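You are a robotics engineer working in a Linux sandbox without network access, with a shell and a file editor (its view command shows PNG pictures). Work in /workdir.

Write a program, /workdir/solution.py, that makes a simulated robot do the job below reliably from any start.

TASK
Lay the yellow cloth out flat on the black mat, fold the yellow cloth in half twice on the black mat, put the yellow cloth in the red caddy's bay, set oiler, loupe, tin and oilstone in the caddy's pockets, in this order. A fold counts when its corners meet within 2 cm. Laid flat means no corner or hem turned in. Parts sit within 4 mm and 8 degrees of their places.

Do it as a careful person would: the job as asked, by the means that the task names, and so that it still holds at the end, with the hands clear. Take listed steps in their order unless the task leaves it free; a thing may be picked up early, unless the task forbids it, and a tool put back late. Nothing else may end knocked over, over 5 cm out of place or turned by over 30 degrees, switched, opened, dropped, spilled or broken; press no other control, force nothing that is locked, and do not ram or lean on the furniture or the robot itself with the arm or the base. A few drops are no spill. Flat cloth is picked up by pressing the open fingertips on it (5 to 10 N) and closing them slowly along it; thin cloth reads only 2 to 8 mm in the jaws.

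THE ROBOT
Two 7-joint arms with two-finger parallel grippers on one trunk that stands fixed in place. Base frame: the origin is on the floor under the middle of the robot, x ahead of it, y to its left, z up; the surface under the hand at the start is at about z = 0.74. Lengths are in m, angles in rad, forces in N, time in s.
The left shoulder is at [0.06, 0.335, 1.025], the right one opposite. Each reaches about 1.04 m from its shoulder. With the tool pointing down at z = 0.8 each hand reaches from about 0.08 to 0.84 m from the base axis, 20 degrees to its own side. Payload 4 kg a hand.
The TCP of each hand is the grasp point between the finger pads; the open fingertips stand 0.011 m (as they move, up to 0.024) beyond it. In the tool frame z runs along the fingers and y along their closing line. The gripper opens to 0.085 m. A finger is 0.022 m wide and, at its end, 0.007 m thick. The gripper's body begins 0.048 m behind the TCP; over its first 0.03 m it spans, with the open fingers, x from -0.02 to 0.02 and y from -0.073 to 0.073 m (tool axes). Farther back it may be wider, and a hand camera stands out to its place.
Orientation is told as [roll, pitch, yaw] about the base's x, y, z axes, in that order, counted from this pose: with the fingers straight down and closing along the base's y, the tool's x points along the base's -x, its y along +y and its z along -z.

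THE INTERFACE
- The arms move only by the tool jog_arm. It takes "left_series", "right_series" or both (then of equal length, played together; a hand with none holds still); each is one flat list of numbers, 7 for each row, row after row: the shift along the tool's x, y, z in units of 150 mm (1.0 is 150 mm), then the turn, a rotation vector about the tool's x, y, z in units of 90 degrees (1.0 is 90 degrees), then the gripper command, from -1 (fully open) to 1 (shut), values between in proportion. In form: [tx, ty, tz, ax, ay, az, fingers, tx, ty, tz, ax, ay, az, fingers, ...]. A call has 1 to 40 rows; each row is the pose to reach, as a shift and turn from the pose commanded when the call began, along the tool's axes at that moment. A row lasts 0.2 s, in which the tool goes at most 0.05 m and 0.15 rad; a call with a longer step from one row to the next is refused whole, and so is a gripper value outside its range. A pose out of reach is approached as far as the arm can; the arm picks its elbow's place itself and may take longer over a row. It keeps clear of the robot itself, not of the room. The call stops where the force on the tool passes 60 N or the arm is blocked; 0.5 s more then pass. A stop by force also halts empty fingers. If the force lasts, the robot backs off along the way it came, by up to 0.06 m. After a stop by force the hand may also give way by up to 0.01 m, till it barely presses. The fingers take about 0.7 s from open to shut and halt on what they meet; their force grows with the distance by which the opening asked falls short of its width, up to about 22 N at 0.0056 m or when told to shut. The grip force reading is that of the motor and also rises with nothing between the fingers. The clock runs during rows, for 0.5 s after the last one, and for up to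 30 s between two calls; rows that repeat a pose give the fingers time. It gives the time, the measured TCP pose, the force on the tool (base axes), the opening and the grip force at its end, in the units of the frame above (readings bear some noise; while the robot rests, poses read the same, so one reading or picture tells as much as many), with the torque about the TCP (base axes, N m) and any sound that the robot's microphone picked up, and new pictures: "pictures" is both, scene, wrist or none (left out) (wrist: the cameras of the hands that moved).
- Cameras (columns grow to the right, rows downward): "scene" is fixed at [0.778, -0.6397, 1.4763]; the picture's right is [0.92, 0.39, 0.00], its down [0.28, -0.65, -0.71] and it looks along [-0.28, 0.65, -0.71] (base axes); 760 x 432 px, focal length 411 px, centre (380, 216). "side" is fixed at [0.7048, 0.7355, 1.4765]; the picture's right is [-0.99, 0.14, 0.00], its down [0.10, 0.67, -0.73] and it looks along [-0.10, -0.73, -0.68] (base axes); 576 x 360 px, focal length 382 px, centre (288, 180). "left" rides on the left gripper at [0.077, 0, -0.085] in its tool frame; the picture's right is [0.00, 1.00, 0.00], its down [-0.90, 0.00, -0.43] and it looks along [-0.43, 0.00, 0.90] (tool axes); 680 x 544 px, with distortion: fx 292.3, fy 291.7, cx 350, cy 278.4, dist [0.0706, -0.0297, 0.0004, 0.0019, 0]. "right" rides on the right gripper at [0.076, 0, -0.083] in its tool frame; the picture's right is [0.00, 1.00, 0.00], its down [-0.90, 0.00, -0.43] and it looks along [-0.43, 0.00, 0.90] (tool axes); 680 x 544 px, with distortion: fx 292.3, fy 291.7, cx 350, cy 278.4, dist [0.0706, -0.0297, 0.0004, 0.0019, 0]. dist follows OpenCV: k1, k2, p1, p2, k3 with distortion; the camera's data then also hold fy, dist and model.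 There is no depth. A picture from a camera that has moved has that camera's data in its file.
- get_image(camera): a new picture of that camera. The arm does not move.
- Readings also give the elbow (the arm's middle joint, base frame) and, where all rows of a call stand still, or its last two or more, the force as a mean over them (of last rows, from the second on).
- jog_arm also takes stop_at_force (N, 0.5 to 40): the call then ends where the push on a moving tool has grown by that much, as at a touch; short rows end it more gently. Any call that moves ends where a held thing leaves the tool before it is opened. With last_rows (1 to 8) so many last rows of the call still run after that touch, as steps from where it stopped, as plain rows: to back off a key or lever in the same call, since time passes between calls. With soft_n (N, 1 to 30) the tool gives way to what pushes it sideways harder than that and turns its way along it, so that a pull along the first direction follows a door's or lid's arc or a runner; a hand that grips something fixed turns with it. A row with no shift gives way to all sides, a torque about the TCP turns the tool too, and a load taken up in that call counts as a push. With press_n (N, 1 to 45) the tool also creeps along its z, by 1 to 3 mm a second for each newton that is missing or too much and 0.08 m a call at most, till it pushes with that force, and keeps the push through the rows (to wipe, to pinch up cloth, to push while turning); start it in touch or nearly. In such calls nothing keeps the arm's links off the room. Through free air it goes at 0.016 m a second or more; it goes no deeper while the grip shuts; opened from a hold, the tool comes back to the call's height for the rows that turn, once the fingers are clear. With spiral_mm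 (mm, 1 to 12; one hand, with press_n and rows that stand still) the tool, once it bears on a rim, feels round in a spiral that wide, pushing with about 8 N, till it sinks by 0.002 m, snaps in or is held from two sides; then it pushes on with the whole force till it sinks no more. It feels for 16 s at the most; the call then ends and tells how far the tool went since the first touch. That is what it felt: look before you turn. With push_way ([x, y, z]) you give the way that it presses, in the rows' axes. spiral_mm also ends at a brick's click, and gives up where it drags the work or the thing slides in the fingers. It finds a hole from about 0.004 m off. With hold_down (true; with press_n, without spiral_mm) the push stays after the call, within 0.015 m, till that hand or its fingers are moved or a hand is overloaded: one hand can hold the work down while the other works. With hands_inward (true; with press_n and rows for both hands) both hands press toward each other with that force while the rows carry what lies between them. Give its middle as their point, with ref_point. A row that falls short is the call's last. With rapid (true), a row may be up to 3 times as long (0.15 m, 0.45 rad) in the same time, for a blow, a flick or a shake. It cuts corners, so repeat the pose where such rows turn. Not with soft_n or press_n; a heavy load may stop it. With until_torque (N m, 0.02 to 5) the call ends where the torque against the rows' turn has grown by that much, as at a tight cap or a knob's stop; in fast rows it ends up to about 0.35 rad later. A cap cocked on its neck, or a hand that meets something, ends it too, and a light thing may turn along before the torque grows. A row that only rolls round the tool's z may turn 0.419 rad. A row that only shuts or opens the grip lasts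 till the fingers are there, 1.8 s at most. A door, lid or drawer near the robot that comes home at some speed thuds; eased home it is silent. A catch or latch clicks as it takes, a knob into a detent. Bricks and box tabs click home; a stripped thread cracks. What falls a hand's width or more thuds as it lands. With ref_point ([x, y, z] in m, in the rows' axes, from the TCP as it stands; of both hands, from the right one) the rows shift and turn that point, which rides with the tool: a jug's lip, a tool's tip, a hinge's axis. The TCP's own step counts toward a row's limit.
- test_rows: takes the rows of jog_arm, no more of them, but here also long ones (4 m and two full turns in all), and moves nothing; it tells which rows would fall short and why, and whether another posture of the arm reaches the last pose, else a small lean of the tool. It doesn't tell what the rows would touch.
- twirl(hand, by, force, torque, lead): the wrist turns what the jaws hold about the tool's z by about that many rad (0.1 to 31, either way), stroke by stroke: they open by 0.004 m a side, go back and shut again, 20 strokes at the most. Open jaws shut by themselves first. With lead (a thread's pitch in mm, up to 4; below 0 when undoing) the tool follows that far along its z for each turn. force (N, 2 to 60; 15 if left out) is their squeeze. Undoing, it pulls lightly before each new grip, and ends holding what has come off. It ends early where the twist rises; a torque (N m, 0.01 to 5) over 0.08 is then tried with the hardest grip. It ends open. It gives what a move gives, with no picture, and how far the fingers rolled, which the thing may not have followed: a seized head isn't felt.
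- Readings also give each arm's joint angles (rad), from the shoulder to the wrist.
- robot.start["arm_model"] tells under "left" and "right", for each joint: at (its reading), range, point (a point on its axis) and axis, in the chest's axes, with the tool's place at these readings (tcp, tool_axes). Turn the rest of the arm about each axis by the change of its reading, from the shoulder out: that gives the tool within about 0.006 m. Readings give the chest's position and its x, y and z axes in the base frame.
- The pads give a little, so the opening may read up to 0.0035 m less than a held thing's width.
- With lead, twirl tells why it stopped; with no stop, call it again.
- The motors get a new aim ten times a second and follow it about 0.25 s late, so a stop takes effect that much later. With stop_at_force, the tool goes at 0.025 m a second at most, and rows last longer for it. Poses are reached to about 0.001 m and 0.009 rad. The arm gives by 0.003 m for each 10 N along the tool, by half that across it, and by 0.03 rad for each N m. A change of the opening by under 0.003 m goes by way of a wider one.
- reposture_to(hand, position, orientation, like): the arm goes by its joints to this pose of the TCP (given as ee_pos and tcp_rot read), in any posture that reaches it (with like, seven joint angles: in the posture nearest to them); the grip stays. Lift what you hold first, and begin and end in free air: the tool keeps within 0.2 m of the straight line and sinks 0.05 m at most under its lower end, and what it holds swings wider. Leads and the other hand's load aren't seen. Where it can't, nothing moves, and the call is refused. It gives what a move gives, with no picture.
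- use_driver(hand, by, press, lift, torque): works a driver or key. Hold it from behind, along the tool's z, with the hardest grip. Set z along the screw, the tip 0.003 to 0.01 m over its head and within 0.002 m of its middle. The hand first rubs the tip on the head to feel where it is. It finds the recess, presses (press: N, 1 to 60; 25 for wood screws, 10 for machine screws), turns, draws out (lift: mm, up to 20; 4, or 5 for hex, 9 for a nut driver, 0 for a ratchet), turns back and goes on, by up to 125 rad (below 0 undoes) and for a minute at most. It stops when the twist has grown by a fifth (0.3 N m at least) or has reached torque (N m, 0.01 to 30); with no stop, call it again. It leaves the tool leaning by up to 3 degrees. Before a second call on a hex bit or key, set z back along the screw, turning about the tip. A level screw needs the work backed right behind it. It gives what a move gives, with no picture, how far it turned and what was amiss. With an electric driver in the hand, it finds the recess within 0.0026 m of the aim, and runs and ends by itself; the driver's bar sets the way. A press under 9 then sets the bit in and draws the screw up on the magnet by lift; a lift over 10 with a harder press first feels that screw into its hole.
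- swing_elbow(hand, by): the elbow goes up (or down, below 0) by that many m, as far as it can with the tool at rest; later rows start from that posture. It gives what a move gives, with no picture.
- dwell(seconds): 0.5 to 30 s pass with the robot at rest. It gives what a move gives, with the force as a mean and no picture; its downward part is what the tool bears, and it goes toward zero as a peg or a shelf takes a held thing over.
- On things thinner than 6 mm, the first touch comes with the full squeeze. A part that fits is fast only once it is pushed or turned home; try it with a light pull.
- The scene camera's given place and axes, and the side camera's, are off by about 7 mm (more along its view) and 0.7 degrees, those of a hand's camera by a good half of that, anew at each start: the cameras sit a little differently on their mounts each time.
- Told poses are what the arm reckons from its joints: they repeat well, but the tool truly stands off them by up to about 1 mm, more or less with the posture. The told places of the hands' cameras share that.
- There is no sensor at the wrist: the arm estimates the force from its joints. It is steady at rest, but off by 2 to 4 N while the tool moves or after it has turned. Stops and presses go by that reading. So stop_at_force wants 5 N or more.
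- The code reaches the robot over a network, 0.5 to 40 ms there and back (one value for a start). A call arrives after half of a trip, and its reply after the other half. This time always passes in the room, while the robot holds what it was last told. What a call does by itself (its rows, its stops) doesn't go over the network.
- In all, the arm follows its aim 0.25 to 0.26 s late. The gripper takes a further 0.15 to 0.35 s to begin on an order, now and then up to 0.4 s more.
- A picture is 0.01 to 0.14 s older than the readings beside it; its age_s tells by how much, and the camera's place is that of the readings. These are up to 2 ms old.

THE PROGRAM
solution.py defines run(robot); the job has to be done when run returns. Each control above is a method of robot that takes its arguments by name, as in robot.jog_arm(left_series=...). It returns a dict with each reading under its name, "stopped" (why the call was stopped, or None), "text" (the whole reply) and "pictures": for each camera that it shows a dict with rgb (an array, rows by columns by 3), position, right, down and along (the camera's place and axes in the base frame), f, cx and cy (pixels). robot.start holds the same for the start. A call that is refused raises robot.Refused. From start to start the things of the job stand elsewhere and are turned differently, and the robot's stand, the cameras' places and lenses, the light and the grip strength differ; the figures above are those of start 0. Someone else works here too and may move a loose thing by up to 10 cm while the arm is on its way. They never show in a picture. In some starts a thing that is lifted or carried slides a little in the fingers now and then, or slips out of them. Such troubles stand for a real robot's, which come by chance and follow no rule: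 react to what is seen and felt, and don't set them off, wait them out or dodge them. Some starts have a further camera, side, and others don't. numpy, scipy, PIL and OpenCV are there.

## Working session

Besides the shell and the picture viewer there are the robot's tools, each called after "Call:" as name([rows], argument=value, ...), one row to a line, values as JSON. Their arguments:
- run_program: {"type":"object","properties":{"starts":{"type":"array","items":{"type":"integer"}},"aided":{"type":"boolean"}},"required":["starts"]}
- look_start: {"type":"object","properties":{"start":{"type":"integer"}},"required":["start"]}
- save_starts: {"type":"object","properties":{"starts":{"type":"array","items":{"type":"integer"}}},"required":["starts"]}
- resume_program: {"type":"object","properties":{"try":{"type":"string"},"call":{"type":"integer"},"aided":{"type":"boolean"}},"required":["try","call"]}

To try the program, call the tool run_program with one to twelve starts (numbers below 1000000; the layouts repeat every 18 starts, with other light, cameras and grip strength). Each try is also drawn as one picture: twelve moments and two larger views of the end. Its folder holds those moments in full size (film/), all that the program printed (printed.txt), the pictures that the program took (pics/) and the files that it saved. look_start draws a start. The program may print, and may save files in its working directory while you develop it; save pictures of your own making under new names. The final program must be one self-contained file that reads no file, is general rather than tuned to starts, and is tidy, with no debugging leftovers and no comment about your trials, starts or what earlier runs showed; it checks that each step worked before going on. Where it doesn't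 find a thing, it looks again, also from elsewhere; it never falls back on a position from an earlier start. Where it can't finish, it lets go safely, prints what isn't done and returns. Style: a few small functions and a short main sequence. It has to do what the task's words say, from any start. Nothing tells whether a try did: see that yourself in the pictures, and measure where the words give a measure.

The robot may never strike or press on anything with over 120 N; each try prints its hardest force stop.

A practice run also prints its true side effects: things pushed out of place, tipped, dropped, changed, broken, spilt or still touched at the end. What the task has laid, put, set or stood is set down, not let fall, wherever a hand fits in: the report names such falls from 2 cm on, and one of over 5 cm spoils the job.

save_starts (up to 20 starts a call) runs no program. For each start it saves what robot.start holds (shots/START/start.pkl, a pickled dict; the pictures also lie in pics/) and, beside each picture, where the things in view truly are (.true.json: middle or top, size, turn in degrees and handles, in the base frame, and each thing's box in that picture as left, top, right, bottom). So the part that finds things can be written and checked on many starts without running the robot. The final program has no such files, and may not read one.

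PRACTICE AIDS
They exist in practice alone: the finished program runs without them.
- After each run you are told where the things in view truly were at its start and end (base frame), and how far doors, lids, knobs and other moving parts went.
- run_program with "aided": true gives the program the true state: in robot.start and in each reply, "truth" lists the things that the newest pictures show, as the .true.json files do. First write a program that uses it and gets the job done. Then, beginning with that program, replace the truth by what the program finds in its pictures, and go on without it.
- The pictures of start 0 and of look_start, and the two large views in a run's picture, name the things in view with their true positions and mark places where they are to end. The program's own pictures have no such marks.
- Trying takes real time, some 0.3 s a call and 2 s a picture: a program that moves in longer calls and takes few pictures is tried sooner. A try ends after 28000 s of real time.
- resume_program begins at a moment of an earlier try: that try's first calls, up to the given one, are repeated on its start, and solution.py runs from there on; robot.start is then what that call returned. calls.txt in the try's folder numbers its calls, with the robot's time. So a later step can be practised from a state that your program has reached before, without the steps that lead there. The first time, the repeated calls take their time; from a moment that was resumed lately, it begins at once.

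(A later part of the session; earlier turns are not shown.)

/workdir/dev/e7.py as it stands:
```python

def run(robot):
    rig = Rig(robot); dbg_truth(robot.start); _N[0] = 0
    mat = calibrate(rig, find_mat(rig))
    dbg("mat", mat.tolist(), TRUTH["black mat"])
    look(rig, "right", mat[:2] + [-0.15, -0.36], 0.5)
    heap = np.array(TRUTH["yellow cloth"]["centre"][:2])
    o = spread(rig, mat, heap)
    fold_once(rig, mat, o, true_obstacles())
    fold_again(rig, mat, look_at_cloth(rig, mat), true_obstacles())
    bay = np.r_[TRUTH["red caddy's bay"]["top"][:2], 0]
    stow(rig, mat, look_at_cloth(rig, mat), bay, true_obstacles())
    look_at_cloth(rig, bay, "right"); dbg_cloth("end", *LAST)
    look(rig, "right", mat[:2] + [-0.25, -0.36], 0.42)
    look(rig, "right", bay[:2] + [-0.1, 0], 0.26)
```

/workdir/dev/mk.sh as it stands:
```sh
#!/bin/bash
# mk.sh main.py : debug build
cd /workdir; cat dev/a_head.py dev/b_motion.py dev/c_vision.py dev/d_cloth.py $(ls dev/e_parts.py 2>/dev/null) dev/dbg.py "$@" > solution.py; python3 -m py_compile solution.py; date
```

Call:
run_program(starts=[0,1,2,3,4,5,6,7,8,9,10,12], aided=true)

```text
start 0: the program crashed; ended at 40 s after 22 calls; force stops 0; side effects: none; picture: runs/009_start0/film.png
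truly, at the start (base frame, m): yellow cloth middle [0.372, -0.053, 0.759], its own corners [[0.306, -0.125, 0.741], [0.327, -0.022, 0.741], [0.391, 0.084, 0.741], [0.299, -0.117, 0.743]], 28% lying open; black mat top [0.72, 0.195, 0.743], turned -90.0 degrees; red caddy's bay top [0.782, -0.16, 0.744], turned -90.0 degrees; black loupe middle [0.501, -0.154, 0.76], turned -86.0 degrees; small oiler middle [0.541, -0.287, 0.799], turned -167.0 degrees; marking blue tin middle [0.41, -0.278, 0.756], turned -1.0 degrees; orange oilstone middle [0.432, -0.073, 0.752], turned -144.0 degrees; blue lead middle [0.612, -0.425, 0.746]; blue plug middle [0.732, -0.383, 0.751], turned -90.0 degrees; red caddy middle [0.75, -0.16, 0.755], turned -90.0 degrees; blue plug middle [0.732, -0.467, 0.751], turned -90.0 degrees; yellow lead middle [0.612, -0.575, 0.746]; yellow plug middle [0.732, -0.533, 0.751], turned -90.0 degrees
truly, at the end (base frame, m): yellow cloth middle [0.372, -0.053, 0.759], its own corners [[0.306, -0.125, 0.741], [0.327, -0.022, 0.741], [0.391, 0.084, 0.741], [0.299, -0.117, 0.743]], 28% lying open; black mat top [0.72, 0.195, 0.743], turned -90.0 degrees; red caddy's bay top [0.782, -0.16, 0.744], turned -90.0 degrees; black loupe middle [0.501, -0.154, 0.76], turned -86.0 degrees; small oiler middle [0.541, -0.287, 0.799], turned -167.0 degrees; marking blue tin middle [0.41, -0.278, 0.756], turned -1.0 degrees; orange oilstone middle [0.432, -0.073, 0.752], turned -144.0 degrees
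Traceback (most recent call last):
  File "solution.py", line 889, in run
    o = spread(rig, mat, heap)
  File "solution.py", line 794, in spread
    obstacles = true_obstacles()
                ^^^^^^^^^^^^^^
NameError: name 'true_obstacles' is not defined

start 1: the program crashed; ended at 41 s after 22 calls; force stops 0; side effects: none; picture: runs/009_start1/film.png
truly, at the start (base frame, m): yellow cloth middle [0.387, -0.197, 0.756], its own corners [[0.313, -0.264, 0.741], [0.369, -0.156, 0.741], [0.421, -0.118, 0.762], [0.328, -0.276, 0.744]], 25% lying open; black mat top [0.67, 0.095, 0.743], turned -90.0 degrees; red caddy's bay top [0.732, -0.26, 0.744], turned -90.0 degrees; black loupe middle [0.413, -0.075, 0.76], turned -11.0 degrees; small oiler middle [0.525, -0.432, 0.799], turned 89.0 degrees; marking blue tin middle [0.468, -0.208, 0.756], turned -169.0 degrees; orange oilstone middle [0.483, -0.337, 0.752], turned 46.0 degrees; red caddy middle [0.7, -0.26, 0.755], turned -90.0 degrees; blue plug middle [0.682, -0.483, 0.751], turned -90.0 degrees; blue lead middle [0.562, -0.525, 0.746]; blue plug middle [0.682, -0.567, 0.751], turned -90.0 degrees; yellow plug middle [0.682, -0.633, 0.751], turned -90.0 degrees; yellow lead middle [0.562, -0.675, 0.746]
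truly, at the end (base frame, m): yellow cloth middle [0.387, -0.197, 0.756], its own corners [[0.313, -0.264, 0.741], [0.369, -0.156, 0.741], [0.421, -0.118, 0.762], [0.328, -0.276, 0.744]], 25% lying open; black mat top [0.67, 0.095, 0.743], turned -90.0 degrees; red caddy's bay top [0.732, -0.26, 0.744], turned -90.0 degrees; black loupe middle [0.413, -0.075, 0.76], turned -11.0 degrees; small oiler middle [0.525, -0.432, 0.799], turned 89.0 degrees; marking blue tin middle [0.468, -0.208, 0.756], turned -169.0 degrees; orange oilstone middle [0.483, -0.337, 0.752], turned 46.0 degrees
Traceback (most recent call last):
  File "solution.py", line 889, in run
    o = spread(rig, mat, heap)
  File "solution.py", line 794, in spread
    obstacles = true_obstacles()
                ^^^^^^^^^^^^^^
NameError: name 'true_obstacles' is not defined

start 2: the program crashed; ended at 40 s after 22 calls; force stops 0; side effects: none; picture: runs/009_start2/film.png
truly, at the start (base frame, m): yellow cloth middle [0.334, -0.142, 0.759], its own corners [[0.244, -0.186, 0.741], [0.286, -0.104, 0.741], [0.374, -0.102, 0.798], [0.284, -0.217, 0.747]], 23% lying open; black mat top [0.67, 0.145, 0.743], turned -90.0 degrees; red caddy's bay top [0.732, -0.21, 0.744], turned -90.0 degrees; black loupe middle [0.393, -0.063, 0.76], turned 61.0 degrees; small oiler middle [0.48, -0.301, 0.799], turned 100.0 degrees; marking blue tin middle [0.507, -0.151, 0.756], turned 82.0 degrees; orange oilstone middle [0.417, -0.225, 0.752], turned -25.0 degrees; red caddy middle [0.7, -0.21, 0.755], turned -90.0 degrees; blue lead middle [0.562, -0.475, 0.746]; blue plug middle [0.682, -0.433, 0.751], turned -90.0 degrees; blue plug middle [0.682, -0.517, 0.751], turned -90.0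 degrees
truly, at the end (base frame, m): yellow cloth middle [0.334, -0.142, 0.759], its own corners [[0.244, -0.186, 0.741], [0.286, -0.104, 0.741], [0.374, -0.102, 0.798], [0.284, -0.217, 0.747]], 23% lying open; black mat top [0.67, 0.145, 0.743], turned -90.0 degrees; red caddy's bay top [0.732, -0.21, 0.744], turned -90.0 degrees; black loupe middle [0.393, -0.063, 0.76], turned 61.0 degrees; small oiler middle [0.48, -0.301, 0.799], turned 100.0 degrees; marking blue tin middle [0.507, -0.151, 0.756], turned 82.0 degrees; orange oilstone middle [0.417, -0.225, 0.752], turned -25.0 degrees
Traceback (most recent call last):
  File "solution.py", line 889, in run
    o = spread(rig, mat, heap)
  File "solution.py", line 794, in spread
    obstacles = true_obstacles()
                ^^^^^^^^^^^^^^
NameError: name 'true_obstacles' is not defined

start 3: the program crashed; ended at 41 s after 22 calls; force stops 0; side effects: none; picture: runs/009_start3/film.png
truly, at the start (base frame, m): yellow cloth middle [0.337, -0.179, 0.756], its own corners [[0.263, -0.23, 0.741], [0.301, -0.14, 0.741], [0.37, -0.068, 0.761], [0.303, -0.265, 0.741]], 25% lying open; black mat top [0.72, 0.095, 0.743], turned -90.0 degrees; red caddy's bay top [0.782, -0.26, 0.744], turned -90.0 degrees; black loupe middle [0.528, -0.195, 0.76], turned -29.0 degrees; small oiler middle [0.474, -0.399, 0.799], turned 82.0 degrees; marking blue tin middle [0.449, -0.262, 0.756], turned -29.0 degrees; orange oilstone middle [0.459, -0.115, 0.752], turned -27.0 degrees; red caddy middle [0.75, -0.26, 0.755], turned -90.0 degrees
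truly, at the end (base frame, m): yellow cloth middle [0.337, -0.179, 0.756], its own corners [[0.263, -0.23, 0.741], [0.301, -0.14, 0.741], [0.37, -0.068, 0.761], [0.303, -0.265, 0.741]], 25% lying open; black mat top [0.72, 0.095, 0.743], turned -90.0 degrees; red caddy's bay top [0.782, -0.26, 0.744], turned -90.0 degrees; black loupe middle [0.528, -0.195, 0.76], turned -29.0 degrees; small oiler middle [0.474, -0.399, 0.799], turned 82.0 degrees; marking blue tin middle [0.449, -0.262, 0.756], turned -29.0 degrees; orange oilstone middle [0.459, -0.115, 0.752], turned -27.0 degrees
Traceback (most recent call last):
  File "solution.py", line 889, in run
    o = spread(rig, mat, heap)
  File "solution.py", line 794, in spread
    obstacles = true_obstacles()
                ^^^^^^^^^^^^^^
NameError: name 'true_obstacles' is not defined

start 4: the program crashed; ended at 40 s after 22 calls; force stops 0; side effects: none; picture: runs/009_start4/film.png
truly, at the start (base frame, m): yellow cloth middle [0.44, -0.102, 0.763], its own corners [[0.375, -0.172, 0.746], [0.403, -0.075, 0.741], [0.476, -0.055, 0.747], [0.424, -0.202, 0.749]], 20% lying open; black mat top [0.72, 0.195, 0.743], turned -90.0 degrees; red caddy's bay top [0.782, -0.16, 0.744], turned -90.0 degrees; black loupe middle [0.497, -0.034, 0.76], turned -74.0 degrees; small oiler middle [0.387, -0.301, 0.799], turned -36.0 degrees; marking blue tin middle [0.549, -0.114, 0.756], turned 63.0 degrees; orange oilstone middle [0.384, -0.004, 0.752], turned -59.0 degrees; red caddy middle [0.75, -0.16, 0.755], turned -90.0 degrees; blue lead middle [0.612, -0.425, 0.746]; blue plug middle [0.732, -0.383, 0.751], turned -90.0 degrees
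truly, at the end (base frame, m): yellow cloth middle [0.44, -0.102, 0.763], its own corners [[0.375, -0.172, 0.746], [0.403, -0.075, 0.741], [0.476, -0.055, 0.747], [0.424, -0.202, 0.749]], 20% lying open; black mat top [0.72, 0.195, 0.743], turned -90.0 degrees; red caddy's bay top [0.782, -0.16, 0.744], turned -90.0 degrees; black loupe middle [0.497, -0.034, 0.76], turned -74.0 degrees; small oiler middle [0.387, -0.301, 0.799], turned -36.0 degrees; marking blue tin middle [0.549, -0.114, 0.756], turned 63.0 degrees; orange oilstone middle [0.384, -0.004, 0.752], turned -59.0 degrees
Traceback (most recent call last):
  File "solution.py", line 889, in run
    o = spread(rig, mat, heap)
  File "solution.py", line 794, in spread
    obstacles = true_obstacles()
                ^^^^^^^^^^^^^^
NameError: name 'true_obstacles' is not defined

start 5: the program crashed; ended at 37 s after 22 calls; force stops 0; side effects: none; picture: runs/009_start5/film.png
truly, at the start (base frame, m): yellow cloth middle [0.45, -0.132, 0.758], its own corners [[0.361, -0.167, 0.741], [0.409, -0.091, 0.741], [0.519, -0.039, 0.743], [0.396, -0.17, 0.742]], 24% lying open; black mat top [0.72, 0.195, 0.743], turned -90.0 degrees; red caddy's bay top [0.782, -0.16, 0.744], turned -90.0 degrees; black loupe middle [0.476, -0.024, 0.76], turned 109.0 degrees; small oiler middle [0.556, -0.087, 0.799], turned 7.0 degrees; marking blue tin middle [0.432, -0.285, 0.756], turned 38.0 degrees; orange oilstone middle [0.699, -0.329, 0.752], turned -23.0 degrees; red caddy middle [0.75, -0.16, 0.755], turned -90.0 degrees; blue lead middle [0.612, -0.425, 0.746]; blue plug middle [0.732, -0.383, 0.751], turned -90.0 degrees; blue plug middle [0.732, -0.467, 0.751], turned -90.0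 degrees
truly, at the end (base frame, m): yellow cloth middle [0.45, -0.132, 0.758], its own corners [[0.361, -0.167, 0.741], [0.409, -0.091, 0.741], [0.519, -0.039, 0.743], [0.396, -0.17, 0.742]], 24% lying open; black mat top [0.72, 0.195, 0.743], turned -90.0 degrees; red caddy's bay top [0.782, -0.16, 0.744], turned -90.0 degrees; black loupe middle [0.476, -0.024, 0.76], turned 109.0 degrees; small oiler middle [0.556, -0.087, 0.799], turned 7.0 degrees; marking blue tin middle [0.432, -0.285, 0.756], turned 38.0 degrees; orange oilstone middle [0.699, -0.329, 0.752], turned -23.0 degrees
Traceback (most recent call last):
  File "solution.py", line 889, in run
    o = spread(rig, mat, heap)
  File "solution.py", line 794, in spread
    obstacles = true_obstacles()
                ^^^^^^^^^^^^^^
NameError: name 'true_obstacles' is not defined

start 6: the program crashed; ended at 40 s after 22 calls; force stops 0; side effects: none; picture: runs/009_start6/film.png
truly, at the start (base frame, m): yellow cloth middle [0.417, -0.085, 0.758], its own corners [[0.355, -0.151, 0.741], [0.395, -0.045, 0.741], [0.444, -0.044, 0.78], [0.365, -0.158, 0.743]], 23% lying open; black mat top [0.72, 0.245, 0.743], turned -90.0 degrees; red caddy's bay top [0.782, -0.11, 0.744], turned -90.0 degrees; black loupe middle [0.451, 0.103, 0.76], turned -88.0 degrees; small oiler middle [0.48, -0.075, 0.799], turned 11.0 degrees; marking blue tin middle [0.571, -0.212, 0.756], turned -98.0 degrees; orange oilstone middle [0.567, -0.019, 0.752], turned -36.0 degrees; blue lead middle [0.612, -0.375, 0.746]; red caddy middle [0.75, -0.11, 0.755], turned -90.0 degrees; blue plug middle [0.732, -0.333, 0.751], turned -90.0 degrees; yellow lead middle [0.612, -0.525, 0.746]; yellow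 plug middle [0.732, -0.483, 0.751], turned -90.0 degrees
truly, at the end (base frame, m): yellow cloth middle [0.417, -0.085, 0.758], its own corners [[0.355, -0.151, 0.741], [0.395, -0.045, 0.741], [0.444, -0.044, 0.78], [0.365, -0.158, 0.743]], 23% lying open; black mat top [0.72, 0.245, 0.743], turned -90.0 degrees; red caddy's bay top [0.782, -0.11, 0.744], turned -90.0 degrees; black loupe middle [0.451, 0.103, 0.76], turned -88.0 degrees; small oiler middle [0.48, -0.075, 0.799], turned 11.0 degrees; marking blue tin middle [0.571, -0.212, 0.756], turned -98.0 degrees; orange oilstone middle [0.567, -0.019, 0.752], turned -36.0 degrees
Traceback (most recent call last):
  File "solution.py", line 889, in run
    o = spread(rig, mat, heap)
  File "solution.py", line 794, in spread
    obstacles = true_obstacles()
                ^^^^^^^^^^^^^^
NameError: name 'true_obstacles' is not defined

start 7: the program crashed; ended at 38 s after 22 calls; force stops 0; side effects: none; picture: runs/009_start7/film.png
truly, at the start (base frame, m): yellow cloth middle [0.344, -0.173, 0.757], its own corners [[0.271, -0.233, 0.741], [0.3, -0.135, 0.741], [0.358, -0.042, 0.741], [0.314, -0.217, 0.742]], 26% lying open; black mat top [0.67, 0.145, 0.743], turned -90.0 degrees; red caddy's bay top [0.732, -0.21, 0.744], turned -90.0 degrees; black loupe middle [0.477, -0.125, 0.76], turned -107.0 degrees; small oiler middle [0.412, -0.244, 0.799], turned 134.0 degrees; marking blue tin middle [0.389, 0.031, 0.756], turned 131.0 degrees; orange oilstone middle [0.525, -0.311, 0.752], turned 108.0 degrees; blue lead middle [0.562, -0.475, 0.746]; red caddy middle [0.7, -0.21, 0.755], turned -90.0 degrees; blue plug middle [0.682, -0.433, 0.751], turned -90.0 degrees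; blue plug middle [0.682, -0.517, 0.751], turned -90.0 degrees; yellow plug middle [0.682, -0.583, 0.751], turned -90.0 degrees; yellow lead middle [0.562, -0.625, 0.746]; yellow plug middle [0.682, -0.667, 0.751], turned -90.0 degrees
truly, at the end (base frame, m): yellow cloth middle [0.344, -0.173, 0.757], its own corners [[0.271, -0.233, 0.741], [0.3, -0.135, 0.741], [0.358, -0.042, 0.741], [0.314, -0.217, 0.742]], 26% lying open; black mat top [0.67, 0.145, 0.743], turned -90.0 degrees; red caddy's bay top [0.732, -0.21, 0.744], turned -90.0 degrees; black loupe middle [0.477, -0.125, 0.76], turned -107.0 degrees; small oiler middle [0.412, -0.244, 0.799], turned 134.0 degrees; marking blue tin middle [0.389, 0.031, 0.756], turned 131.0 degrees; orange oilstone middle [0.525, -0.311, 0.752], turned 108.0 degrees
Traceback (most recent call last):
  File "solution.py", line 889, in run
    o = spread(rig, mat, heap)
  File "solution.py", line 794, in spread
    obstacles = true_obstacles()
                ^^^^^^^^^^^^^^
NameError: name 'true_obstacles' is not defined

start 8: the program crashed; ended at 40 s after 22 calls; force stops 0; side effects: none; picture: runs/009_start8/film.png
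truly, at the start (base frame, m): yellow cloth middle [0.43, -0.202, 0.757], its own corners [[0.357, -0.255, 0.74], [0.36, -0.185, 0.741], [0.487, -0.177, 0.741], [0.448, -0.279, 0.756]], 28% lying open; black mat top [0.67, 0.045, 0.743], turned -90.0 degrees; red caddy's bay top [0.732, -0.31, 0.744], turned -90.0 degrees; black loupe middle [0.504, -0.301, 0.76], turned -127.0 degrees; small oiler middle [0.506, -0.379, 0.799], turned 106.0 degrees; marking blue tin middle [0.339, -0.17, 0.757], turned -19.0 degrees; orange oilstone middle [0.347, -0.284, 0.753], turned 60.0 degrees; red caddy middle [0.7, -0.31, 0.755], turned -90.0 degrees; blue lead middle [0.562, -0.575, 0.746]
truly, at the end (base frame, m): yellow cloth middle [0.43, -0.202, 0.757], its own corners [[0.357, -0.255, 0.74], [0.36, -0.185, 0.741], [0.487, -0.177, 0.741], [0.448, -0.279, 0.756]], 28% lying open; black mat top [0.67, 0.045, 0.743], turned -90.0 degrees; red caddy's bay top [0.732, -0.31, 0.744], turned -90.0 degrees; black loupe middle [0.504, -0.301, 0.76], turned -127.0 degrees; small oiler middle [0.506, -0.379, 0.799], turned 106.0 degrees; marking blue tin middle [0.339, -0.17, 0.757], turned -19.0 degrees; orange oilstone middle [0.347, -0.284, 0.753], turned 60.0 degrees
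Traceback (most recent call last):
  File "solution.py", line 889, in run
    o = spread(rig, mat, heap)
  File "solution.py", line 794, in spread
    obstacles = true_obstacles()
                ^^^^^^^^^^^^^^
NameError: name 'true_obstacles' is not defined

start 9: the program crashed; ended at 39 s after 22 calls; force stops 0; side effects: none; picture: runs/009_start9/film.png
truly, at the start (base frame, m): yellow cloth middle [0.379, -0.13, 0.755], its own corners [[0.304, -0.185, 0.741], [0.339, -0.092, 0.741], [0.421, -0.088, 0.771], [0.358, -0.227, 0.743]], 24% lying open; black mat top [0.72, 0.095, 0.743], turned -90.0 degrees; red caddy's bay top [0.782, -0.26, 0.744], turned -90.0 degrees; black loupe middle [0.479, 0.055, 0.76], turned -4.0 degrees; small oiler middle [0.398, -0.283, 0.799], turned 116.0 degrees; marking blue tin middle [0.54, -0.157, 0.756], turned 31.0 degrees; orange oilstone middle [0.525, -0.259, 0.752], turned 44.0 degrees; blue lead middle [0.612, -0.525, 0.746]; blue plug middle [0.732, -0.483, 0.751], turned -90.0 degrees; red caddy middle [0.75, -0.26, 0.755], turned -90.0 degrees; blue plug middle [0.732, -0.567, 0.751], turned -90.0 degrees; yellow plug middle [0.732, -0.633, 0.751], turned -90.0 degrees; yellow lead middle [0.612, -0.675, 0.746]; yellow plug middle [0.732, -0.717, 0.751], turned -90.0 degrees
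truly, at the end (base frame, m): yellow cloth middle [0.379, -0.13, 0.755], its own corners [[0.304, -0.185, 0.741], [0.339, -0.092, 0.741], [0.421, -0.088, 0.771], [0.358, -0.227, 0.743]], 24% lying open; black mat top [0.72, 0.095, 0.743], turned -90.0 degrees; red caddy's bay top [0.782, -0.26, 0.744], turned -90.0 degrees; black loupe middle [0.479, 0.055, 0.76], turned -4.0 degrees; small oiler middle [0.398, -0.283, 0.799], turned 116.0 degrees; marking blue tin middle [0.54, -0.157, 0.756], turned 31.0 degrees; orange oilstone middle [0.525, -0.259, 0.752], turned 44.0 degrees
Traceback (most recent call last):
  File "solution.py", line 889, in run
    o = spread(rig, mat, heap)
  File "solution.py", line 794, in spread
    obstacles = true_obstacles()
                ^^^^^^^^^^^^^^
NameError: name 'true_obstacles' is not defined

start 10: the program crashed; ended at 42 s after 22 calls; force stops 0; side effects: none; picture: runs/009_start10/film.png
truly, at the start (base frame, m): yellow cloth middle [0.409, -0.223, 0.755], its own corners [[0.346, -0.279, 0.741], [0.377, -0.17, 0.741], [0.416, -0.092, 0.757], [0.388, -0.239, 0.763]], 25% lying open; black mat top [0.72, 0.045, 0.743], turned -90.0 degrees; red caddy's bay top [0.782, -0.31, 0.744], turned -90.0 degrees; black loupe middle [0.56, -0.207, 0.76], turned -164.0 degrees; small oiler middle [0.518, -0.422, 0.799], turned -11.0 degrees; marking blue tin middle [0.447, -0.137, 0.756], turned 132.0 degrees; orange oilstone middle [0.529, -0.295, 0.752], turned 117.0 degrees; blue lead middle [0.612, -0.575, 0.746]; red caddy middle [0.75, -0.31, 0.755], turned -90.0 degrees; blue plug middle [0.732, -0.533, 0.751], turned -90.0 degrees; blue plug middle [0.732, -0.617, 0.751], turned -90.0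 degrees; yellow plug middle [0.732, -0.683, 0.751], turned -90.0 degrees; yellow lead middle [0.612, -0.725, 0.746]
truly, at the end (base frame, m): yellow cloth middle [0.409, -0.223, 0.755], its own corners [[0.346, -0.279, 0.741], [0.377, -0.17, 0.741], [0.416, -0.092, 0.757], [0.388, -0.239, 0.763]], 25% lying open; black mat top [0.72, 0.045, 0.743], turned -90.0 degrees; red caddy's bay top [0.782, -0.31, 0.744], turned -90.0 degrees; black loupe middle [0.56, -0.207, 0.76], turned -164.0 degrees; small oiler middle [0.518, -0.422, 0.799], turned -11.0 degrees; marking blue tin middle [0.447, -0.137, 0.756], turned 132.0 degrees; orange oilstone middle [0.529, -0.295, 0.752], turned 117.0 degrees
Traceback (most recent call last):
  File "solution.py", line 889, in run
    o = spread(rig, mat, heap)
  File "solution.py", line 794, in spread
    obstacles = true_obstacles()
                ^^^^^^^^^^^^^^
NameError: name 'true_obstacles' is not defined

start 12: the program crashed; ended at 39 s after 22 calls; force stops 0; side effects: none; picture: runs/009_start12/film.png
truly, at the start (base frame, m): yellow cloth middle [0.379, -0.676, 0.765], its own corners [[0.319, -0.703, 0.741], [0.355, -0.625, 0.741], [0.404, -0.618, 0.784], [0.318, -0.728, 0.743]], 22% lying open; black mat top [0.67, -0.355, 0.743], turned -90.0 degrees; red caddy's bay top [0.732, -0.71, 0.744], turned -90.0 degrees; black loupe middle [0.391, -0.594, 0.76], turned -40.0 degrees; small oiler middle [0.386, -0.829, 0.799], turned 84.0 degrees; marking blue tin middle [0.505, -0.611, 0.756], turned 117.0 degrees; orange oilstone middle [0.421, -0.702, 0.752], turned -179.0 degrees; red caddy middle [0.7, -0.71, 0.755], turned -90.0 degrees
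truly, at the end (base frame, m): yellow cloth middle [0.379, -0.676, 0.765], its own corners [[0.319, -0.703, 0.741], [0.355, -0.625, 0.741], [0.404, -0.618, 0.784], [0.318, -0.728, 0.743]], 22% lying open; black mat top [0.67, -0.355, 0.743], turned -90.0 degrees; red caddy's bay top [0.732, -0.71, 0.744], turned -90.0 degrees; black loupe middle [0.391, -0.594, 0.76], turned -40.0 degrees; small oiler middle [0.386, -0.829, 0.799], turned 84.0 degrees; marking blue tin middle [0.505, -0.611, 0.756], turned 117.0 degrees; orange oilstone middle [0.421, -0.702, 0.752], turned -179.0 degrees
Traceback (most recent call last):
  File "solution.py", line 889, in run
    o = spread(rig, mat, heap)
  File "solution.py", line 794, in spread
    obstacles = true_obstacles()
                ^^^^^^^^^^^^^^
NameError: name 'true_obstacles' is not defined
```

```bash
cd /workdir && sed -n '/^def true_obstacles/,/^    return np.array(out)/p' dev/e4.py >> dev/dbg.py && cat > dev/lint.py <<'E'
import dis,sys,builtins,types
src=open(sys.argv[1]).read(); code=compile(src,'s','exec'); g={}; exec(code,g); used=set()
def walk(c):
    for i in dis.get_instructions(c):
        if i.opname in('LOAD_GLOBAL','LOAD_NAME'):
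            used.add(i.argval)
            if i.opname=='LOAD_GLOBAL' and i.argval not in g and not hasattr(builtins,i.argval): print('UNDEFINED',i.argval,'in',c.co_name)
    for k in c.co_consts:
        if isinstance(k,types.CodeType): walk(k)
walk(code); print('unused:',[n for n in g if n not in used and not n.startswith('__') and n!='run'])
E
sed -i 's/python3 -m py_compile solution.py/python3 dev\/lint.py solution.py/' dev/mk.sh; dev/mk.sh dev/e7.py; grep -h "^mount" runs/009*/log.txt | awk '{print $8,$9,$10,$11,$12}' | paste - -; grep -c MISS runs/009*/log.txt | tr '\n' ' '
```

```text
unused: []
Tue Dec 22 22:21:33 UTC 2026
0.7211, 0.1949, -0.0029] 514 0.32	0.7201, 0.1953, 0.0024] 464 0.22
0.6697, 0.0951, -0.0005] 485 0.28	0.6705, 0.0968, 0.0029] 466 0.24
0.7199, 0.0473, 0.0039] 489 0.26	0.7186, 0.0455, 0.0025] 477 0.24
0.6716, -0.3537, 0.0038] 460 0.58	0.6713, -0.3543, 0.0007] 510 0.34
0.6704, 0.1457, 0.0005] 484 0.34	0.6707, 0.147, 0.003] 468 0.26
0.7203, 0.0947, -0.0022] 493 0.23	0.7196, 0.0949, 0.0019] 467 0.25
0.7197, 0.1943, 0.0015] 507 0.29	0.7188, 0.1947, 0.0033] 452 0.24
0.7188, 0.1964, 0.0017] 510 0.23	0.7199, 0.1959, 0.0024] 464 0.27
0.721, 0.2445, 0.0011] 501 0.35	0.7208, 0.2434, -0.0001] 463 0.24
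0.6718, 0.1448, 0.0019] 509 0.25	0.6707, 0.1448, 0.001] 458 0.35
0.6697, 0.0445, 0.0012] 480 0.27	0.6699, 0.0439, 0.0052] 456 0.51
0.7196, 0.0944, 0.0006] 510 0.21	0.7188, 0.0945, 0.0015] 473 0.21
runs/009_start0/log.txt:0 runs/009_start1/log.txt:0 runs/009_start10/log.txt:0 runs/009_start12/log.txt:0 runs/009_start2/log.txt:0 runs/009_start3/log.txt:0 runs/009_start4/log.txt:0 runs/009_start5/log.txt:0 runs/009_start6/log.txt:0 runs/009_start7/log.txt:0 runs/009_start8/log.txt:0 runs/009_start9/log.txt:0 
```

Call:
run_program(starts=[0,1,2,3,4,5,6,8,9,12], aided=true)

```text
start 0: the program ran to its end; ended at 342 s after 138 calls; force stops 0; side effects: none; picture: runs/010_start0/film.png
truly, at the start (base frame, m): yellow cloth middle [0.372, -0.053, 0.759], its own corners [[0.306, -0.125, 0.741], [0.327, -0.022, 0.741], [0.391, 0.084, 0.741], [0.299, -0.117, 0.743]], 28% lying open; black mat top [0.72, 0.195, 0.743], turned -90.0 degrees; red caddy's bay top [0.782, -0.16, 0.744], turned -90.0 degrees; black loupe middle [0.501, -0.154, 0.76], turned -86.0 degrees; small oiler middle [0.541, -0.287, 0.799], turned -167.0 degrees; marking blue tin middle [0.41, -0.278, 0.756], turned -1.0 degrees; orange oilstone middle [0.432, -0.073, 0.752], turned -144.0 degrees; blue lead middle [0.612, -0.425, 0.746]; blue plug middle [0.732, -0.383, 0.751], turned -90.0 degrees; red caddy middle [0.75, -0.16, 0.755], turned -90.0 degrees; blue plug middle [0.732, -0.467, 0.751], turned -90.0 degrees; yellow lead middle [0.612, -0.575, 0.746]; yellow plug middle [0.732, -0.533, 0.751], turned -90.0 degrees
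truly, at the end (base frame, m): yellow cloth middle [0.827, -0.141, 0.76], its own corners [[0.701, -0.228, 0.75], [0.717, -0.223, 0.745], [0.854, -0.009, 0.756], [0.854, -0.016, 0.776]], 34% lying open; black mat top [0.72, 0.195, 0.743], turned -90.0 degrees; red caddy's bay top [0.782, -0.16, 0.744], turned -90.0 degrees; black loupe middle [0.501, -0.154, 0.76], turned -86.0 degrees; small oiler middle [0.541, -0.287, 0.799], turned -167.0 degrees; marking blue tin middle [0.41, -0.278, 0.756], turned -1.0 degrees; orange oilstone middle [0.432, -0.073, 0.752], turned -144.0 degrees; red caddy middle [0.75, -0.16, 0.755], turned -90.0 degrees; blue plug middle [0.732, -0.383, 0.751], turned -90.0 degrees; blue lead middle [0.612, -0.425, 0.746]; blue plug middle [0.732, -0.467, 0.751], turned -90.0 degrees; yellow plug middle [0.732, -0.533, 0.751], turned -90.0 degrees; yellow lead middle [0.612, -0.575, 0.746]
truly, parts that move: door lever turns from 0 (shut) to 40 (open) degrees: -0 at the start, -0 to -0 on the way, -0 at the end

start 1: the program ran to its end; ended at 475 s after 185 calls; force stops 0; side effects: none; picture: runs/010_start1/film.png
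truly, at the start (base frame, m): yellow cloth middle [0.387, -0.197, 0.756], its own corners [[0.313, -0.264, 0.741], [0.369, -0.156, 0.741], [0.421, -0.118, 0.762], [0.328, -0.276, 0.744]], 25% lying open; black mat top [0.67, 0.095, 0.743], turned -90.0 degrees; red caddy's bay top [0.732, -0.26, 0.744], turned -90.0 degrees; black loupe middle [0.413, -0.075, 0.76], turned -11.0 degrees; small oiler middle [0.525, -0.432, 0.799], turned 89.0 degrees; marking blue tin middle [0.468, -0.208, 0.756], turned -169.0 degrees; orange oilstone middle [0.483, -0.337, 0.752], turned 46.0 degrees; red caddy middle [0.7, -0.26, 0.755], turned -90.0 degrees; blue plug middle [0.682, -0.483, 0.751], turned -90.0 degrees; blue lead middle [0.562, -0.525, 0.746]; blue plug middle [0.682, -0.567, 0.751], turned -90.0 degrees; yellow plug middle [0.682, -0.633, 0.751], turned -90.0 degrees; yellow lead middle [0.562, -0.675, 0.746]
truly, at the end (base frame, m): yellow cloth middle [0.744, -0.245, 0.76], its own corners [[0.664, -0.295, 0.746], [0.797, -0.126, 0.758], [0.652, -0.338, 0.753], [0.732, -0.282, 0.745]], 27% lying open; black mat top [0.67, 0.095, 0.743], turned -90.0 degrees; red caddy's bay top [0.732, -0.26, 0.744], turned -90.0 degrees; black loupe middle [0.413, -0.075, 0.76], turned -11.0 degrees; small oiler middle [0.525, -0.432, 0.799], turned 89.0 degrees; marking blue tin middle [0.468, -0.208, 0.756], turned -169.0 degrees; orange oilstone middle [0.483, -0.337, 0.752], turned 46.0 degrees; red caddy middle [0.7, -0.26, 0.755], turned -90.0 degrees; blue plug middle [0.682, -0.483, 0.751], turned -90.0 degrees; blue lead middle [0.562, -0.525, 0.746]; blue plug middle [0.682, -0.567, 0.751], turned -90.0 degrees; yellow plug middle [0.682, -0.633, 0.751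], turned -90.0 degrees; yellow lead middle [0.562, -0.675, 0.746]
truly, parts that move: door lever turns from 0 (shut) to 40 (open) degrees: -0 at the start, -0 to -0 on the way, -0 at the end

start 2: the program crashed; ended at 86 s after 38 calls; force stops 0; side effects: wiper is still touched; picture: runs/010_start2/film.png
truly, at the start (base frame, m): yellow cloth middle [0.334, -0.142, 0.759], its own corners [[0.244, -0.186, 0.741], [0.286, -0.104, 0.741], [0.374, -0.102, 0.798], [0.284, -0.217, 0.747]], 23% lying open; black mat top [0.67, 0.145, 0.743], turned -90.0 degrees; red caddy's bay top [0.732, -0.21, 0.744], turned -90.0 degrees; black loupe middle [0.393, -0.063, 0.76], turned 61.0 degrees; small oiler middle [0.48, -0.301, 0.799], turned 100.0 degrees; marking blue tin middle [0.507, -0.151, 0.756], turned 82.0 degrees; orange oilstone middle [0.417, -0.225, 0.752], turned -25.0 degrees; red caddy middle [0.7, -0.21, 0.755], turned -90.0 degrees; blue lead middle [0.562, -0.475, 0.746]; blue plug middle [0.682, -0.433, 0.751], turned -90.0 degrees; blue plug middle [0.682, -0.517, 0.751], turned -90.0 degrees
truly, at the end (base frame, m): yellow cloth middle [0.795, 0.227, 0.76], its own corners [[0.769, 0.29, 0.756], [0.717, 0.269, 0.746], [0.683, 0.252, 0.773], [0.778, 0.247, 0.769]], 21% lying open; black mat top [0.67, 0.145, 0.743], turned -90.0 degrees; red caddy's bay top [0.732, -0.21, 0.744], turned -90.0 degrees; black loupe middle [0.393, -0.063, 0.76], turned 61.0 degrees; small oiler middle [0.48, -0.301, 0.799], turned 100.0 degrees; marking blue tin middle [0.507, -0.151, 0.756], turned 82.0 degrees; orange oilstone middle [0.417, -0.225, 0.752], turned -25.0 degrees; red caddy middle [0.7, -0.21, 0.755], turned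 -90.0 degrees; blue lead middle [0.562, -0.475, 0.746]
truly, parts that move: door lever turns from 0 (shut) to 40 (open) degrees: -0 at the start, -0 to -0 on the way, -0 at the end
Traceback (most recent call last):
  File "solution.py", line 896, in run
    o = spread(rig, mat, heap)
  File "solution.py", line 807, in spread
    ends = shake_out(rig, mat, outline, held, gap, obstacles, misses)
  File "solution.py", line 767, in shake_out
    return lay_out(rig, mat, [hand], trail(mat, hand, poses[hand])) if pinch(rig, poses) else []
           ~~~~~~~^^^^^^^^^^^^^^^^^^^^^^^^^^^^^^^^^^^^^^^^^^^^^^^^^
  File "solution.py", line 680, in lay_out
    if not (carry(rig, up, speed=speed, hold=3) and carry(rig, down, speed=speed)):
            ~~~~~^^^^^^^^^^^^^^^^^^^^^^^^^^^^^^
  File "solution.py", line 607, in carry
    return rig.move({hand: [poses[hand] for poses in stations] for hand in stations[0]}, **options)
           ~~~~~~~~^^^^^^^^^^^^^^^^^^^^^^^^^^^^^^^^^^^^^^^^^^^^^^^^^^^^^^^^^^^^^^^^^^^^^^^^^^^^^^^^
  File "solution.py", line 211, in move
    raise Failure("the arms would have met")
<run_path>.Failure: the arms would have met

start 3: the program crashed; ended at 317 s after 119 calls; force stops 0; side effects: wiper is still touched; picture: runs/010_start3/film.png
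truly, at the start (base frame, m): yellow cloth middle [0.337, -0.179, 0.756], its own corners [[0.263, -0.23, 0.741], [0.301, -0.14, 0.741], [0.37, -0.068, 0.761], [0.303, -0.265, 0.741]], 25% lying open; black mat top [0.72, 0.095, 0.743], turned -90.0 degrees; red caddy's bay top [0.782, -0.26, 0.744], turned -90.0 degrees; black loupe middle [0.528, -0.195, 0.76], turned -29.0 degrees; small oiler middle [0.474, -0.399, 0.799], turned 82.0 degrees; marking blue tin middle [0.449, -0.262, 0.756], turned -29.0 degrees; orange oilstone middle [0.459, -0.115, 0.752], turned -27.0 degrees; red caddy middle [0.75, -0.26, 0.755], turned -90.0 degrees
truly, at the end (base frame, m): yellow cloth middle [0.566, -0.084, 1.107], its own corners [[0.614, -0.117, 0.93], [0.608, -0.067, 1.057], [0.515, -0.081, 1.272], [0.509, -0.072, 1.058]], 13% lying open; black mat top [0.72, 0.095, 0.743], turned -90.0 degrees; red caddy's bay top [0.782, -0.26, 0.744], turned -90.0 degrees; black loupe middle [0.528, -0.195, 0.76], turned -29.0 degrees; small oiler middle [0.474, -0.399, 0.799], turned 82.0 degrees; marking blue tin middle [0.449, -0.262, 0.756], turned -29.0 degrees; orange oilstone middle [0.459, -0.115, 0.752], turned -27.0 degrees; red caddy middle [0.75, -0.26, 0.755], turned -90.0 degrees
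truly, parts that move: door lever turns from 0 (shut) to 40 (open) degrees: -0 at the start, -0 to -0 on the way, -0 at the end
Traceback (most recent call last):
  File "solution.py", line 896, in run
    o = spread(rig, mat, heap)
  File "solution.py", line 807, in spread
    ends = shake_out(rig, mat, outline, held, gap, obstacles, misses)
  File "solution.py", line 767, in shake_out
    return lay_out(rig, mat, [hand], trail(mat, hand, poses[hand])) if pinch(rig, poses) else []
           ~~~~~~~^^^^^^^^^^^^^^^^^^^^^^^^^^^^^^^^^^^^^^^^^^^^^^^^^
  File "solution.py", line 680, in lay_out
    if not (carry(rig, up, speed=speed, hold=3) and carry(rig, down, speed=speed)):
                                                    ~~~~~^^^^^^^^^^^^^^^^^^^^^^^^
  File "solution.py", line 607, in carry
    return rig.move({hand: [poses[hand] for poses in stations] for hand in stations[0]}, **options)
           ~~~~~~~~^^^^^^^^^^^^^^^^^^^^^^^^^^^^^^^^^^^^^^^^^^^^^^^^^^^^^^^^^^^^^^^^^^^^^^^^^^^^^^^^
  File "solution.py", line 211, in move
    raise Failure("the arms would have met")
<run_path>.Failure: the arms would have met

start 4: the program crashed; ended at 379 s after 140 calls; force stops 0; side effects: wiper is still touched; picture: runs/010_start4/film.png
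truly, at the start (base frame, m): yellow cloth middle [0.44, -0.102, 0.763], its own corners [[0.375, -0.172, 0.746], [0.403, -0.075, 0.741], [0.476, -0.055, 0.747], [0.424, -0.202, 0.749]], 20% lying open; black mat top [0.72, 0.195, 0.743], turned -90.0 degrees; red caddy's bay top [0.782, -0.16, 0.744], turned -90.0 degrees; black loupe middle [0.497, -0.034, 0.76], turned -74.0 degrees; small oiler middle [0.387, -0.301, 0.799], turned -36.0 degrees; marking blue tin middle [0.549, -0.114, 0.756], turned 63.0 degrees; orange oilstone middle [0.384, -0.004, 0.752], turned -59.0 degrees; red caddy middle [0.75, -0.16, 0.755], turned -90.0 degrees; blue lead middle [0.612, -0.425, 0.746]; blue plug middle [0.732, -0.383, 0.751], turned -90.0 degrees
truly, at the end (base frame, m): yellow cloth middle [0.781, 0.199, 0.753], its own corners [[0.672, 0.039, 0.747], [0.75, 0.262, 0.761], [0.753, 0.357, 0.771], [0.808, 0.261, 0.762]], 33% lying open; black mat top [0.72, 0.195, 0.743], turned -90.0 degrees; red caddy's bay top [0.782, -0.16, 0.744], turned -90.0 degrees; black loupe middle [0.497, -0.034, 0.76], turned -74.0 degrees; small oiler middle [0.387, -0.301, 0.799], turned -36.0 degrees; marking blue tin middle [0.549, -0.114, 0.756], turned 63.0 degrees; orange oilstone middle [0.384, -0.004, 0.752], turned -59.0 degrees; red caddy middle [0.75, -0.16, 0.755], turned -90.0 degrees
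Traceback (most recent call last):
  File "solution.py", line 896, in run
    o = spread(rig, mat, heap)
  File "solution.py", line 807, in spread
    ends = shake_out(rig, mat, outline, held, gap, obstacles, misses)
  File "solution.py", line 767, in shake_out
    return lay_out(rig, mat, [hand], trail(mat, hand, poses[hand])) if pinch(rig, poses) else []
           ~~~~~~~^^^^^^^^^^^^^^^^^^^^^^^^^^^^^^^^^^^^^^^^^^^^^^^^^
  File "solution.py", line 680, in lay_out
    if not (carry(rig, up, speed=speed, hold=3) and carry(rig, down, speed=speed)):
            ~~~~~^^^^^^^^^^^^^^^^^^^^^^^^^^^^^^
  File "solution.py", line 607, in carry
    return rig.move({hand: [poses[hand] for poses in stations] for hand in stations[0]}, **options)
           ~~~~~~~~^^^^^^^^^^^^^^^^^^^^^^^^^^^^^^^^^^^^^^^^^^^^^^^^^^^^^^^^^^^^^^^^^^^^^^^^^^^^^^^^
  File "solution.py", line 211, in move
    raise Failure("the arms would have met")
<run_path>.Failure: the arms would have met

start 5: the program crashed; ended at 522 s after 193 calls; force stops 0; side effects: none; picture: runs/010_start5/film.png
truly, at the start (base frame, m): yellow cloth middle [0.45, -0.132, 0.758], its own corners [[0.361, -0.167, 0.741], [0.409, -0.091, 0.741], [0.519, -0.039, 0.743], [0.396, -0.17, 0.742]], 24% lying open; black mat top [0.72, 0.195, 0.743], turned -90.0 degrees; red caddy's bay top [0.782, -0.16, 0.744], turned -90.0 degrees; black loupe middle [0.476, -0.024, 0.76], turned 109.0 degrees; small oiler middle [0.556, -0.087, 0.799], turned 7.0 degrees; marking blue tin middle [0.432, -0.285, 0.756], turned 38.0 degrees; orange oilstone middle [0.699, -0.329, 0.752], turned -23.0 degrees; red caddy middle [0.75, -0.16, 0.755], turned -90.0 degrees; blue lead middle [0.612, -0.425, 0.746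]; blue plug middle [0.732, -0.383, 0.751], turned -90.0 degrees; blue plug middle [0.732, -0.467, 0.751], turned -90.0 degrees
truly, at the end (base frame, m): yellow cloth middle [0.744, 0.157, 0.75], its own corners [[0.87, 0.294, 0.745], [0.641, 0.237, 0.756], [0.613, 0.024, 0.744], [0.843, 0.063, 0.757]], 74% lying open; black mat top [0.72, 0.195, 0.743], turned -90.0 degrees; red caddy's bay top [0.782, -0.16, 0.744], turned -90.0 degrees; black loupe middle [0.476, -0.024, 0.76], turned 109.0 degrees; small oiler middle [0.556, -0.087, 0.799], turned 7.0 degrees; marking blue tin middle [0.432, -0.285, 0.756], turned 38.0 degrees; orange oilstone middle [0.699, -0.329, 0.752], turned -23.0 degrees; red caddy middle [0.75, -0.16, 0.755], turned -90.0 degrees; door lever middle [1.072, 0.612, 1.021], turned to -0.0 degrees (shut 0.0, open 40.0)
truly, parts that move: door lever turns from 0 (shut) to 40 (open) degrees: -0 at the start, -0 to -0 on the way, -0 at the end
Traceback (most recent call last):
  File "solution.py", line 896, in run
    o = spread(rig, mat, heap)
  File "solution.py", line 810, in spread
    raise Failure("the cloth could not be laid flat")
<run_path>.Failure: the cloth could not be laid flat

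start 6: the program crashed; ended at 496 s after 187 calls; force stops 0; side effects: none; picture: runs/010_start6/film.png
truly, at the start (base frame, m): yellow cloth middle [0.417, -0.085, 0.758], its own corners [[0.355, -0.151, 0.741], [0.395, -0.045, 0.741], [0.444, -0.044, 0.78], [0.365, -0.158, 0.743]], 23% lying open; black mat top [0.72, 0.245, 0.743], turned -90.0 degrees; red caddy's bay top [0.782, -0.11, 0.744], turned -90.0 degrees; black loupe middle [0.451, 0.103, 0.76], turned -88.0 degrees; small oiler middle [0.48, -0.075, 0.799], turned 11.0 degrees; marking blue tin middle [0.571, -0.212, 0.756], turned -98.0 degrees; orange oilstone middle [0.567, -0.019, 0.752], turned -36.0 degrees; blue lead middle [0.612, -0.375, 0.746]; red caddy middle [0.75, -0.11, 0.755], turned -90.0 degrees; blue plug middle [0.732, -0.333, 0.751], turned -90.0 degrees; yellow lead middle [0.612, -0.525, 0.746]; yellow plug middle [0.732, -0.483, 0.751], turned -90.0 degrees
truly, at the end (base frame, m): yellow cloth middle [0.652, 0.233, 0.749], its own corners [[0.539, 0.088, 0.748], [0.759, 0.1, 0.759], [0.747, 0.358, 0.744], [0.529, 0.353, 0.753]], 75% lying open; black mat top [0.72, 0.245, 0.743], turned -90.0 degrees; red caddy's bay top [0.782, -0.11, 0.744], turned -90.0 degrees; black loupe middle [0.451, 0.103, 0.76], turned -88.0 degrees; small oiler middle [0.48, -0.075, 0.799], turned 11.0 degrees; marking blue tin middle [0.571, -0.212, 0.756], turned -98.0 degrees; orange oilstone middle [0.567, -0.019, 0.752], turned -36.0 degrees; red caddy middle [0.75, -0.11, 0.755], turned -90.0 degrees
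truly, parts that move: door lever turns from 0 (shut) to 40 (open) degrees: -0 at the start, -0 to -0 on the way, -0 at the end
Traceback (most recent call last):
  File "solution.py", line 896, in run
    o = spread(rig, mat, heap)
  File "solution.py", line 810, in spread
    raise Failure("the cloth could not be laid flat")
<run_path>.Failure: the cloth could not be laid flat

start 8: the program crashed; ended at 434 s after 176 calls; force stops 0; side effects: none; picture: runs/010_start8/film.png
truly, at the start (base frame, m): yellow cloth middle [0.43, -0.202, 0.757], its own corners [[0.357, -0.255, 0.74], [0.36, -0.185, 0.741], [0.487, -0.177, 0.741], [0.448, -0.279, 0.756]], 28% lying open; black mat top [0.67, 0.045, 0.743], turned -90.0 degrees; red caddy's bay top [0.732, -0.31, 0.744], turned -90.0 degrees; black loupe middle [0.504, -0.301, 0.76], turned -127.0 degrees; small oiler middle [0.506, -0.379, 0.799], turned 106.0 degrees; marking blue tin middle [0.339, -0.17, 0.757], turned -19.0 degrees; orange oilstone middle [0.347, -0.284, 0.753], turned 60.0 degrees; red caddy middle [0.7, -0.31, 0.755], turned -90.0 degrees; blue lead middle [0.562, -0.575, 0.746]
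truly, at the end (base frame, m): yellow cloth middle [0.632, 0.028, 0.745], its own corners [[0.488, -0.117, 0.747], [0.487, 0.15, 0.759], [0.776, 0.17, 0.744], [0.754, -0.082, 0.744]], 97% lying open; black mat top [0.67, 0.045, 0.743], turned -90.0 degrees; red caddy's bay top [0.732, -0.31, 0.744], turned -90.0 degrees; black loupe middle [0.504, -0.301, 0.76], turned -127.0 degrees; small oiler middle [0.506, -0.379, 0.799], turned 106.0 degrees; marking blue tin middle [0.342, -0.167, 0.756], turned -9.0 degrees; orange oilstone middle [0.347, -0.284, 0.752], turned 60.0 degrees; red caddy middle [0.7, -0.31, 0.755], turned -90.0 degrees
truly, parts that move: door lever turns from 0 (shut) to 40 (open) degrees: -0 at the start, -0 to -0 on the way, -0 at the end
Traceback (most recent call last):
  File "solution.py", line 896, in run
    o = spread(rig, mat, heap)
  File "solution.py", line 810, in spread
    raise Failure("the cloth could not be laid flat")
<run_path>.Failure: the cloth could not be laid flat

start 9: the program crashed; ended at 508 s after 190 calls; force stops 0; side effects: none; picture: runs/010_start9/film.png
truly, at the start (base frame, m): yellow cloth middle [0.379, -0.13, 0.755], its own corners [[0.304, -0.185, 0.741], [0.339, -0.092, 0.741], [0.421, -0.088, 0.771], [0.358, -0.227, 0.743]], 24% lying open; black mat top [0.72, 0.095, 0.743], turned -90.0 degrees; red caddy's bay top [0.782, -0.26, 0.744], turned -90.0 degrees; black loupe middle [0.479, 0.055, 0.76], turned -4.0 degrees; small oiler middle [0.398, -0.283, 0.799], turned 116.0 degrees; marking blue tin middle [0.54, -0.157, 0.756], turned 31.0 degrees; orange oilstone middle [0.525, -0.259, 0.752], turned 44.0 degrees; blue lead middle [0.612, -0.525, 0.746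]; blue plug middle [0.732, -0.483, 0.751], turned -90.0 degrees; red caddy middle [0.75, -0.26, 0.755], turned -90.0 degrees; blue plug middle [0.732, -0.567, 0.751], turned -90.0 degrees; yellow plug middle [0.732, -0.633, 0.751], turned -90.0 degrees; yellow lead middle [0.612, -0.675, 0.746]; yellow plug middle [0.732, -0.717, 0.751], turned -90.0 degrees
truly, at the end (base frame, m): yellow cloth middle [0.754, 0.067, 0.748], its own corners [[0.655, -0.074, 0.744], [0.87, -0.057, 0.744], [0.879, 0.218, 0.753], [0.626, 0.206, 0.744]], 82% lying open; black mat top [0.72, 0.095, 0.743], turned -90.0 degrees; red caddy's bay top [0.782, -0.26, 0.744], turned -90.0 degrees; black loupe middle [0.479, 0.055, 0.76], turned -4.0 degrees; small oiler middle [0.398, -0.283, 0.799], turned 116.0 degrees; marking blue tin middle [0.54, -0.157, 0.756], turned 31.0 degrees; orange oilstone middle [0.525, -0.259, 0.752], turned 44.0 degrees; red caddy middle [0.75, -0.26, 0.755], turned -90.0 degrees; door lever middle [1.072, 0.512, 1.021], turned to -0.0 degrees (shut 0.0, open 40.0)
truly, parts that move: door lever turns from 0 (shut) to 40 (open) degrees: -0 at the start, -0 to -0 on the way, -0 at the end
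Traceback (most recent call last):
  File "solution.py", line 896, in run
    o = spread(rig, mat, heap)
  File "solution.py", line 810, in spread
    raise Failure("the cloth could not be laid flat")
<run_path>.Failure: the cloth could not be laid flat

start 12: the program crashed; ended at 524 s after 185 calls; force stops 0; side effects: none; picture: runs/010_start12/film.png
truly, at the start (base frame, m): yellow cloth middle [0.379, -0.676, 0.765], its own corners [[0.319, -0.703, 0.741], [0.355, -0.625, 0.741], [0.404, -0.618, 0.784], [0.318, -0.728, 0.743]], 22% lying open; black mat top [0.67, -0.355, 0.743], turned -90.0 degrees; red caddy's bay top [0.732, -0.71, 0.744], turned -90.0 degrees; black loupe middle [0.391, -0.594, 0.76], turned -40.0 degrees; small oiler middle [0.386, -0.829, 0.799], turned 84.0 degrees; marking blue tin middle [0.505, -0.611, 0.756], turned 117.0 degrees; orange oilstone middle [0.421, -0.702, 0.752], turned -179.0 degrees; red caddy middle [0.7, -0.71, 0.755], turned -90.0 degrees
truly, at the end (base frame, m): yellow cloth middle [0.727, -0.404, 0.756], its own corners [[0.654, -0.332, 0.751], [0.694, -0.346, 0.78], [0.883, -0.49, 0.786], [0.727, -0.324, 0.744]], 34% lying open; black mat top [0.67, -0.355, 0.743], turned -90.0 degrees; red caddy's bay top [0.732, -0.71, 0.744], turned -90.0 degrees; black loupe middle [0.391, -0.594, 0.76], turned -40.0 degrees; small oiler middle [0.386, -0.829, 0.799], turned 84.0 degrees; marking blue tin middle [0.505, -0.611, 0.756], turned 117.0 degrees; orange oilstone middle [0.421, -0.702, 0.752], turned -179.0 degrees; red caddy middle [0.7, -0.71, 0.755], turned -90.0 degrees
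truly, parts that move: door lever turns from 0 (shut) to 40 (open) degrees: -0 at the start, -0 to -0 on the way, -0 at the end
Traceback (most recent call last):
  File "solution.py", line 896, in run
    o = spread(rig, mat, heap)
  File "solution.py", line 810, in spread
    raise Failure("the cloth could not be laid flat")
<run_path>.Failure: the cloth could not be laid flat
```

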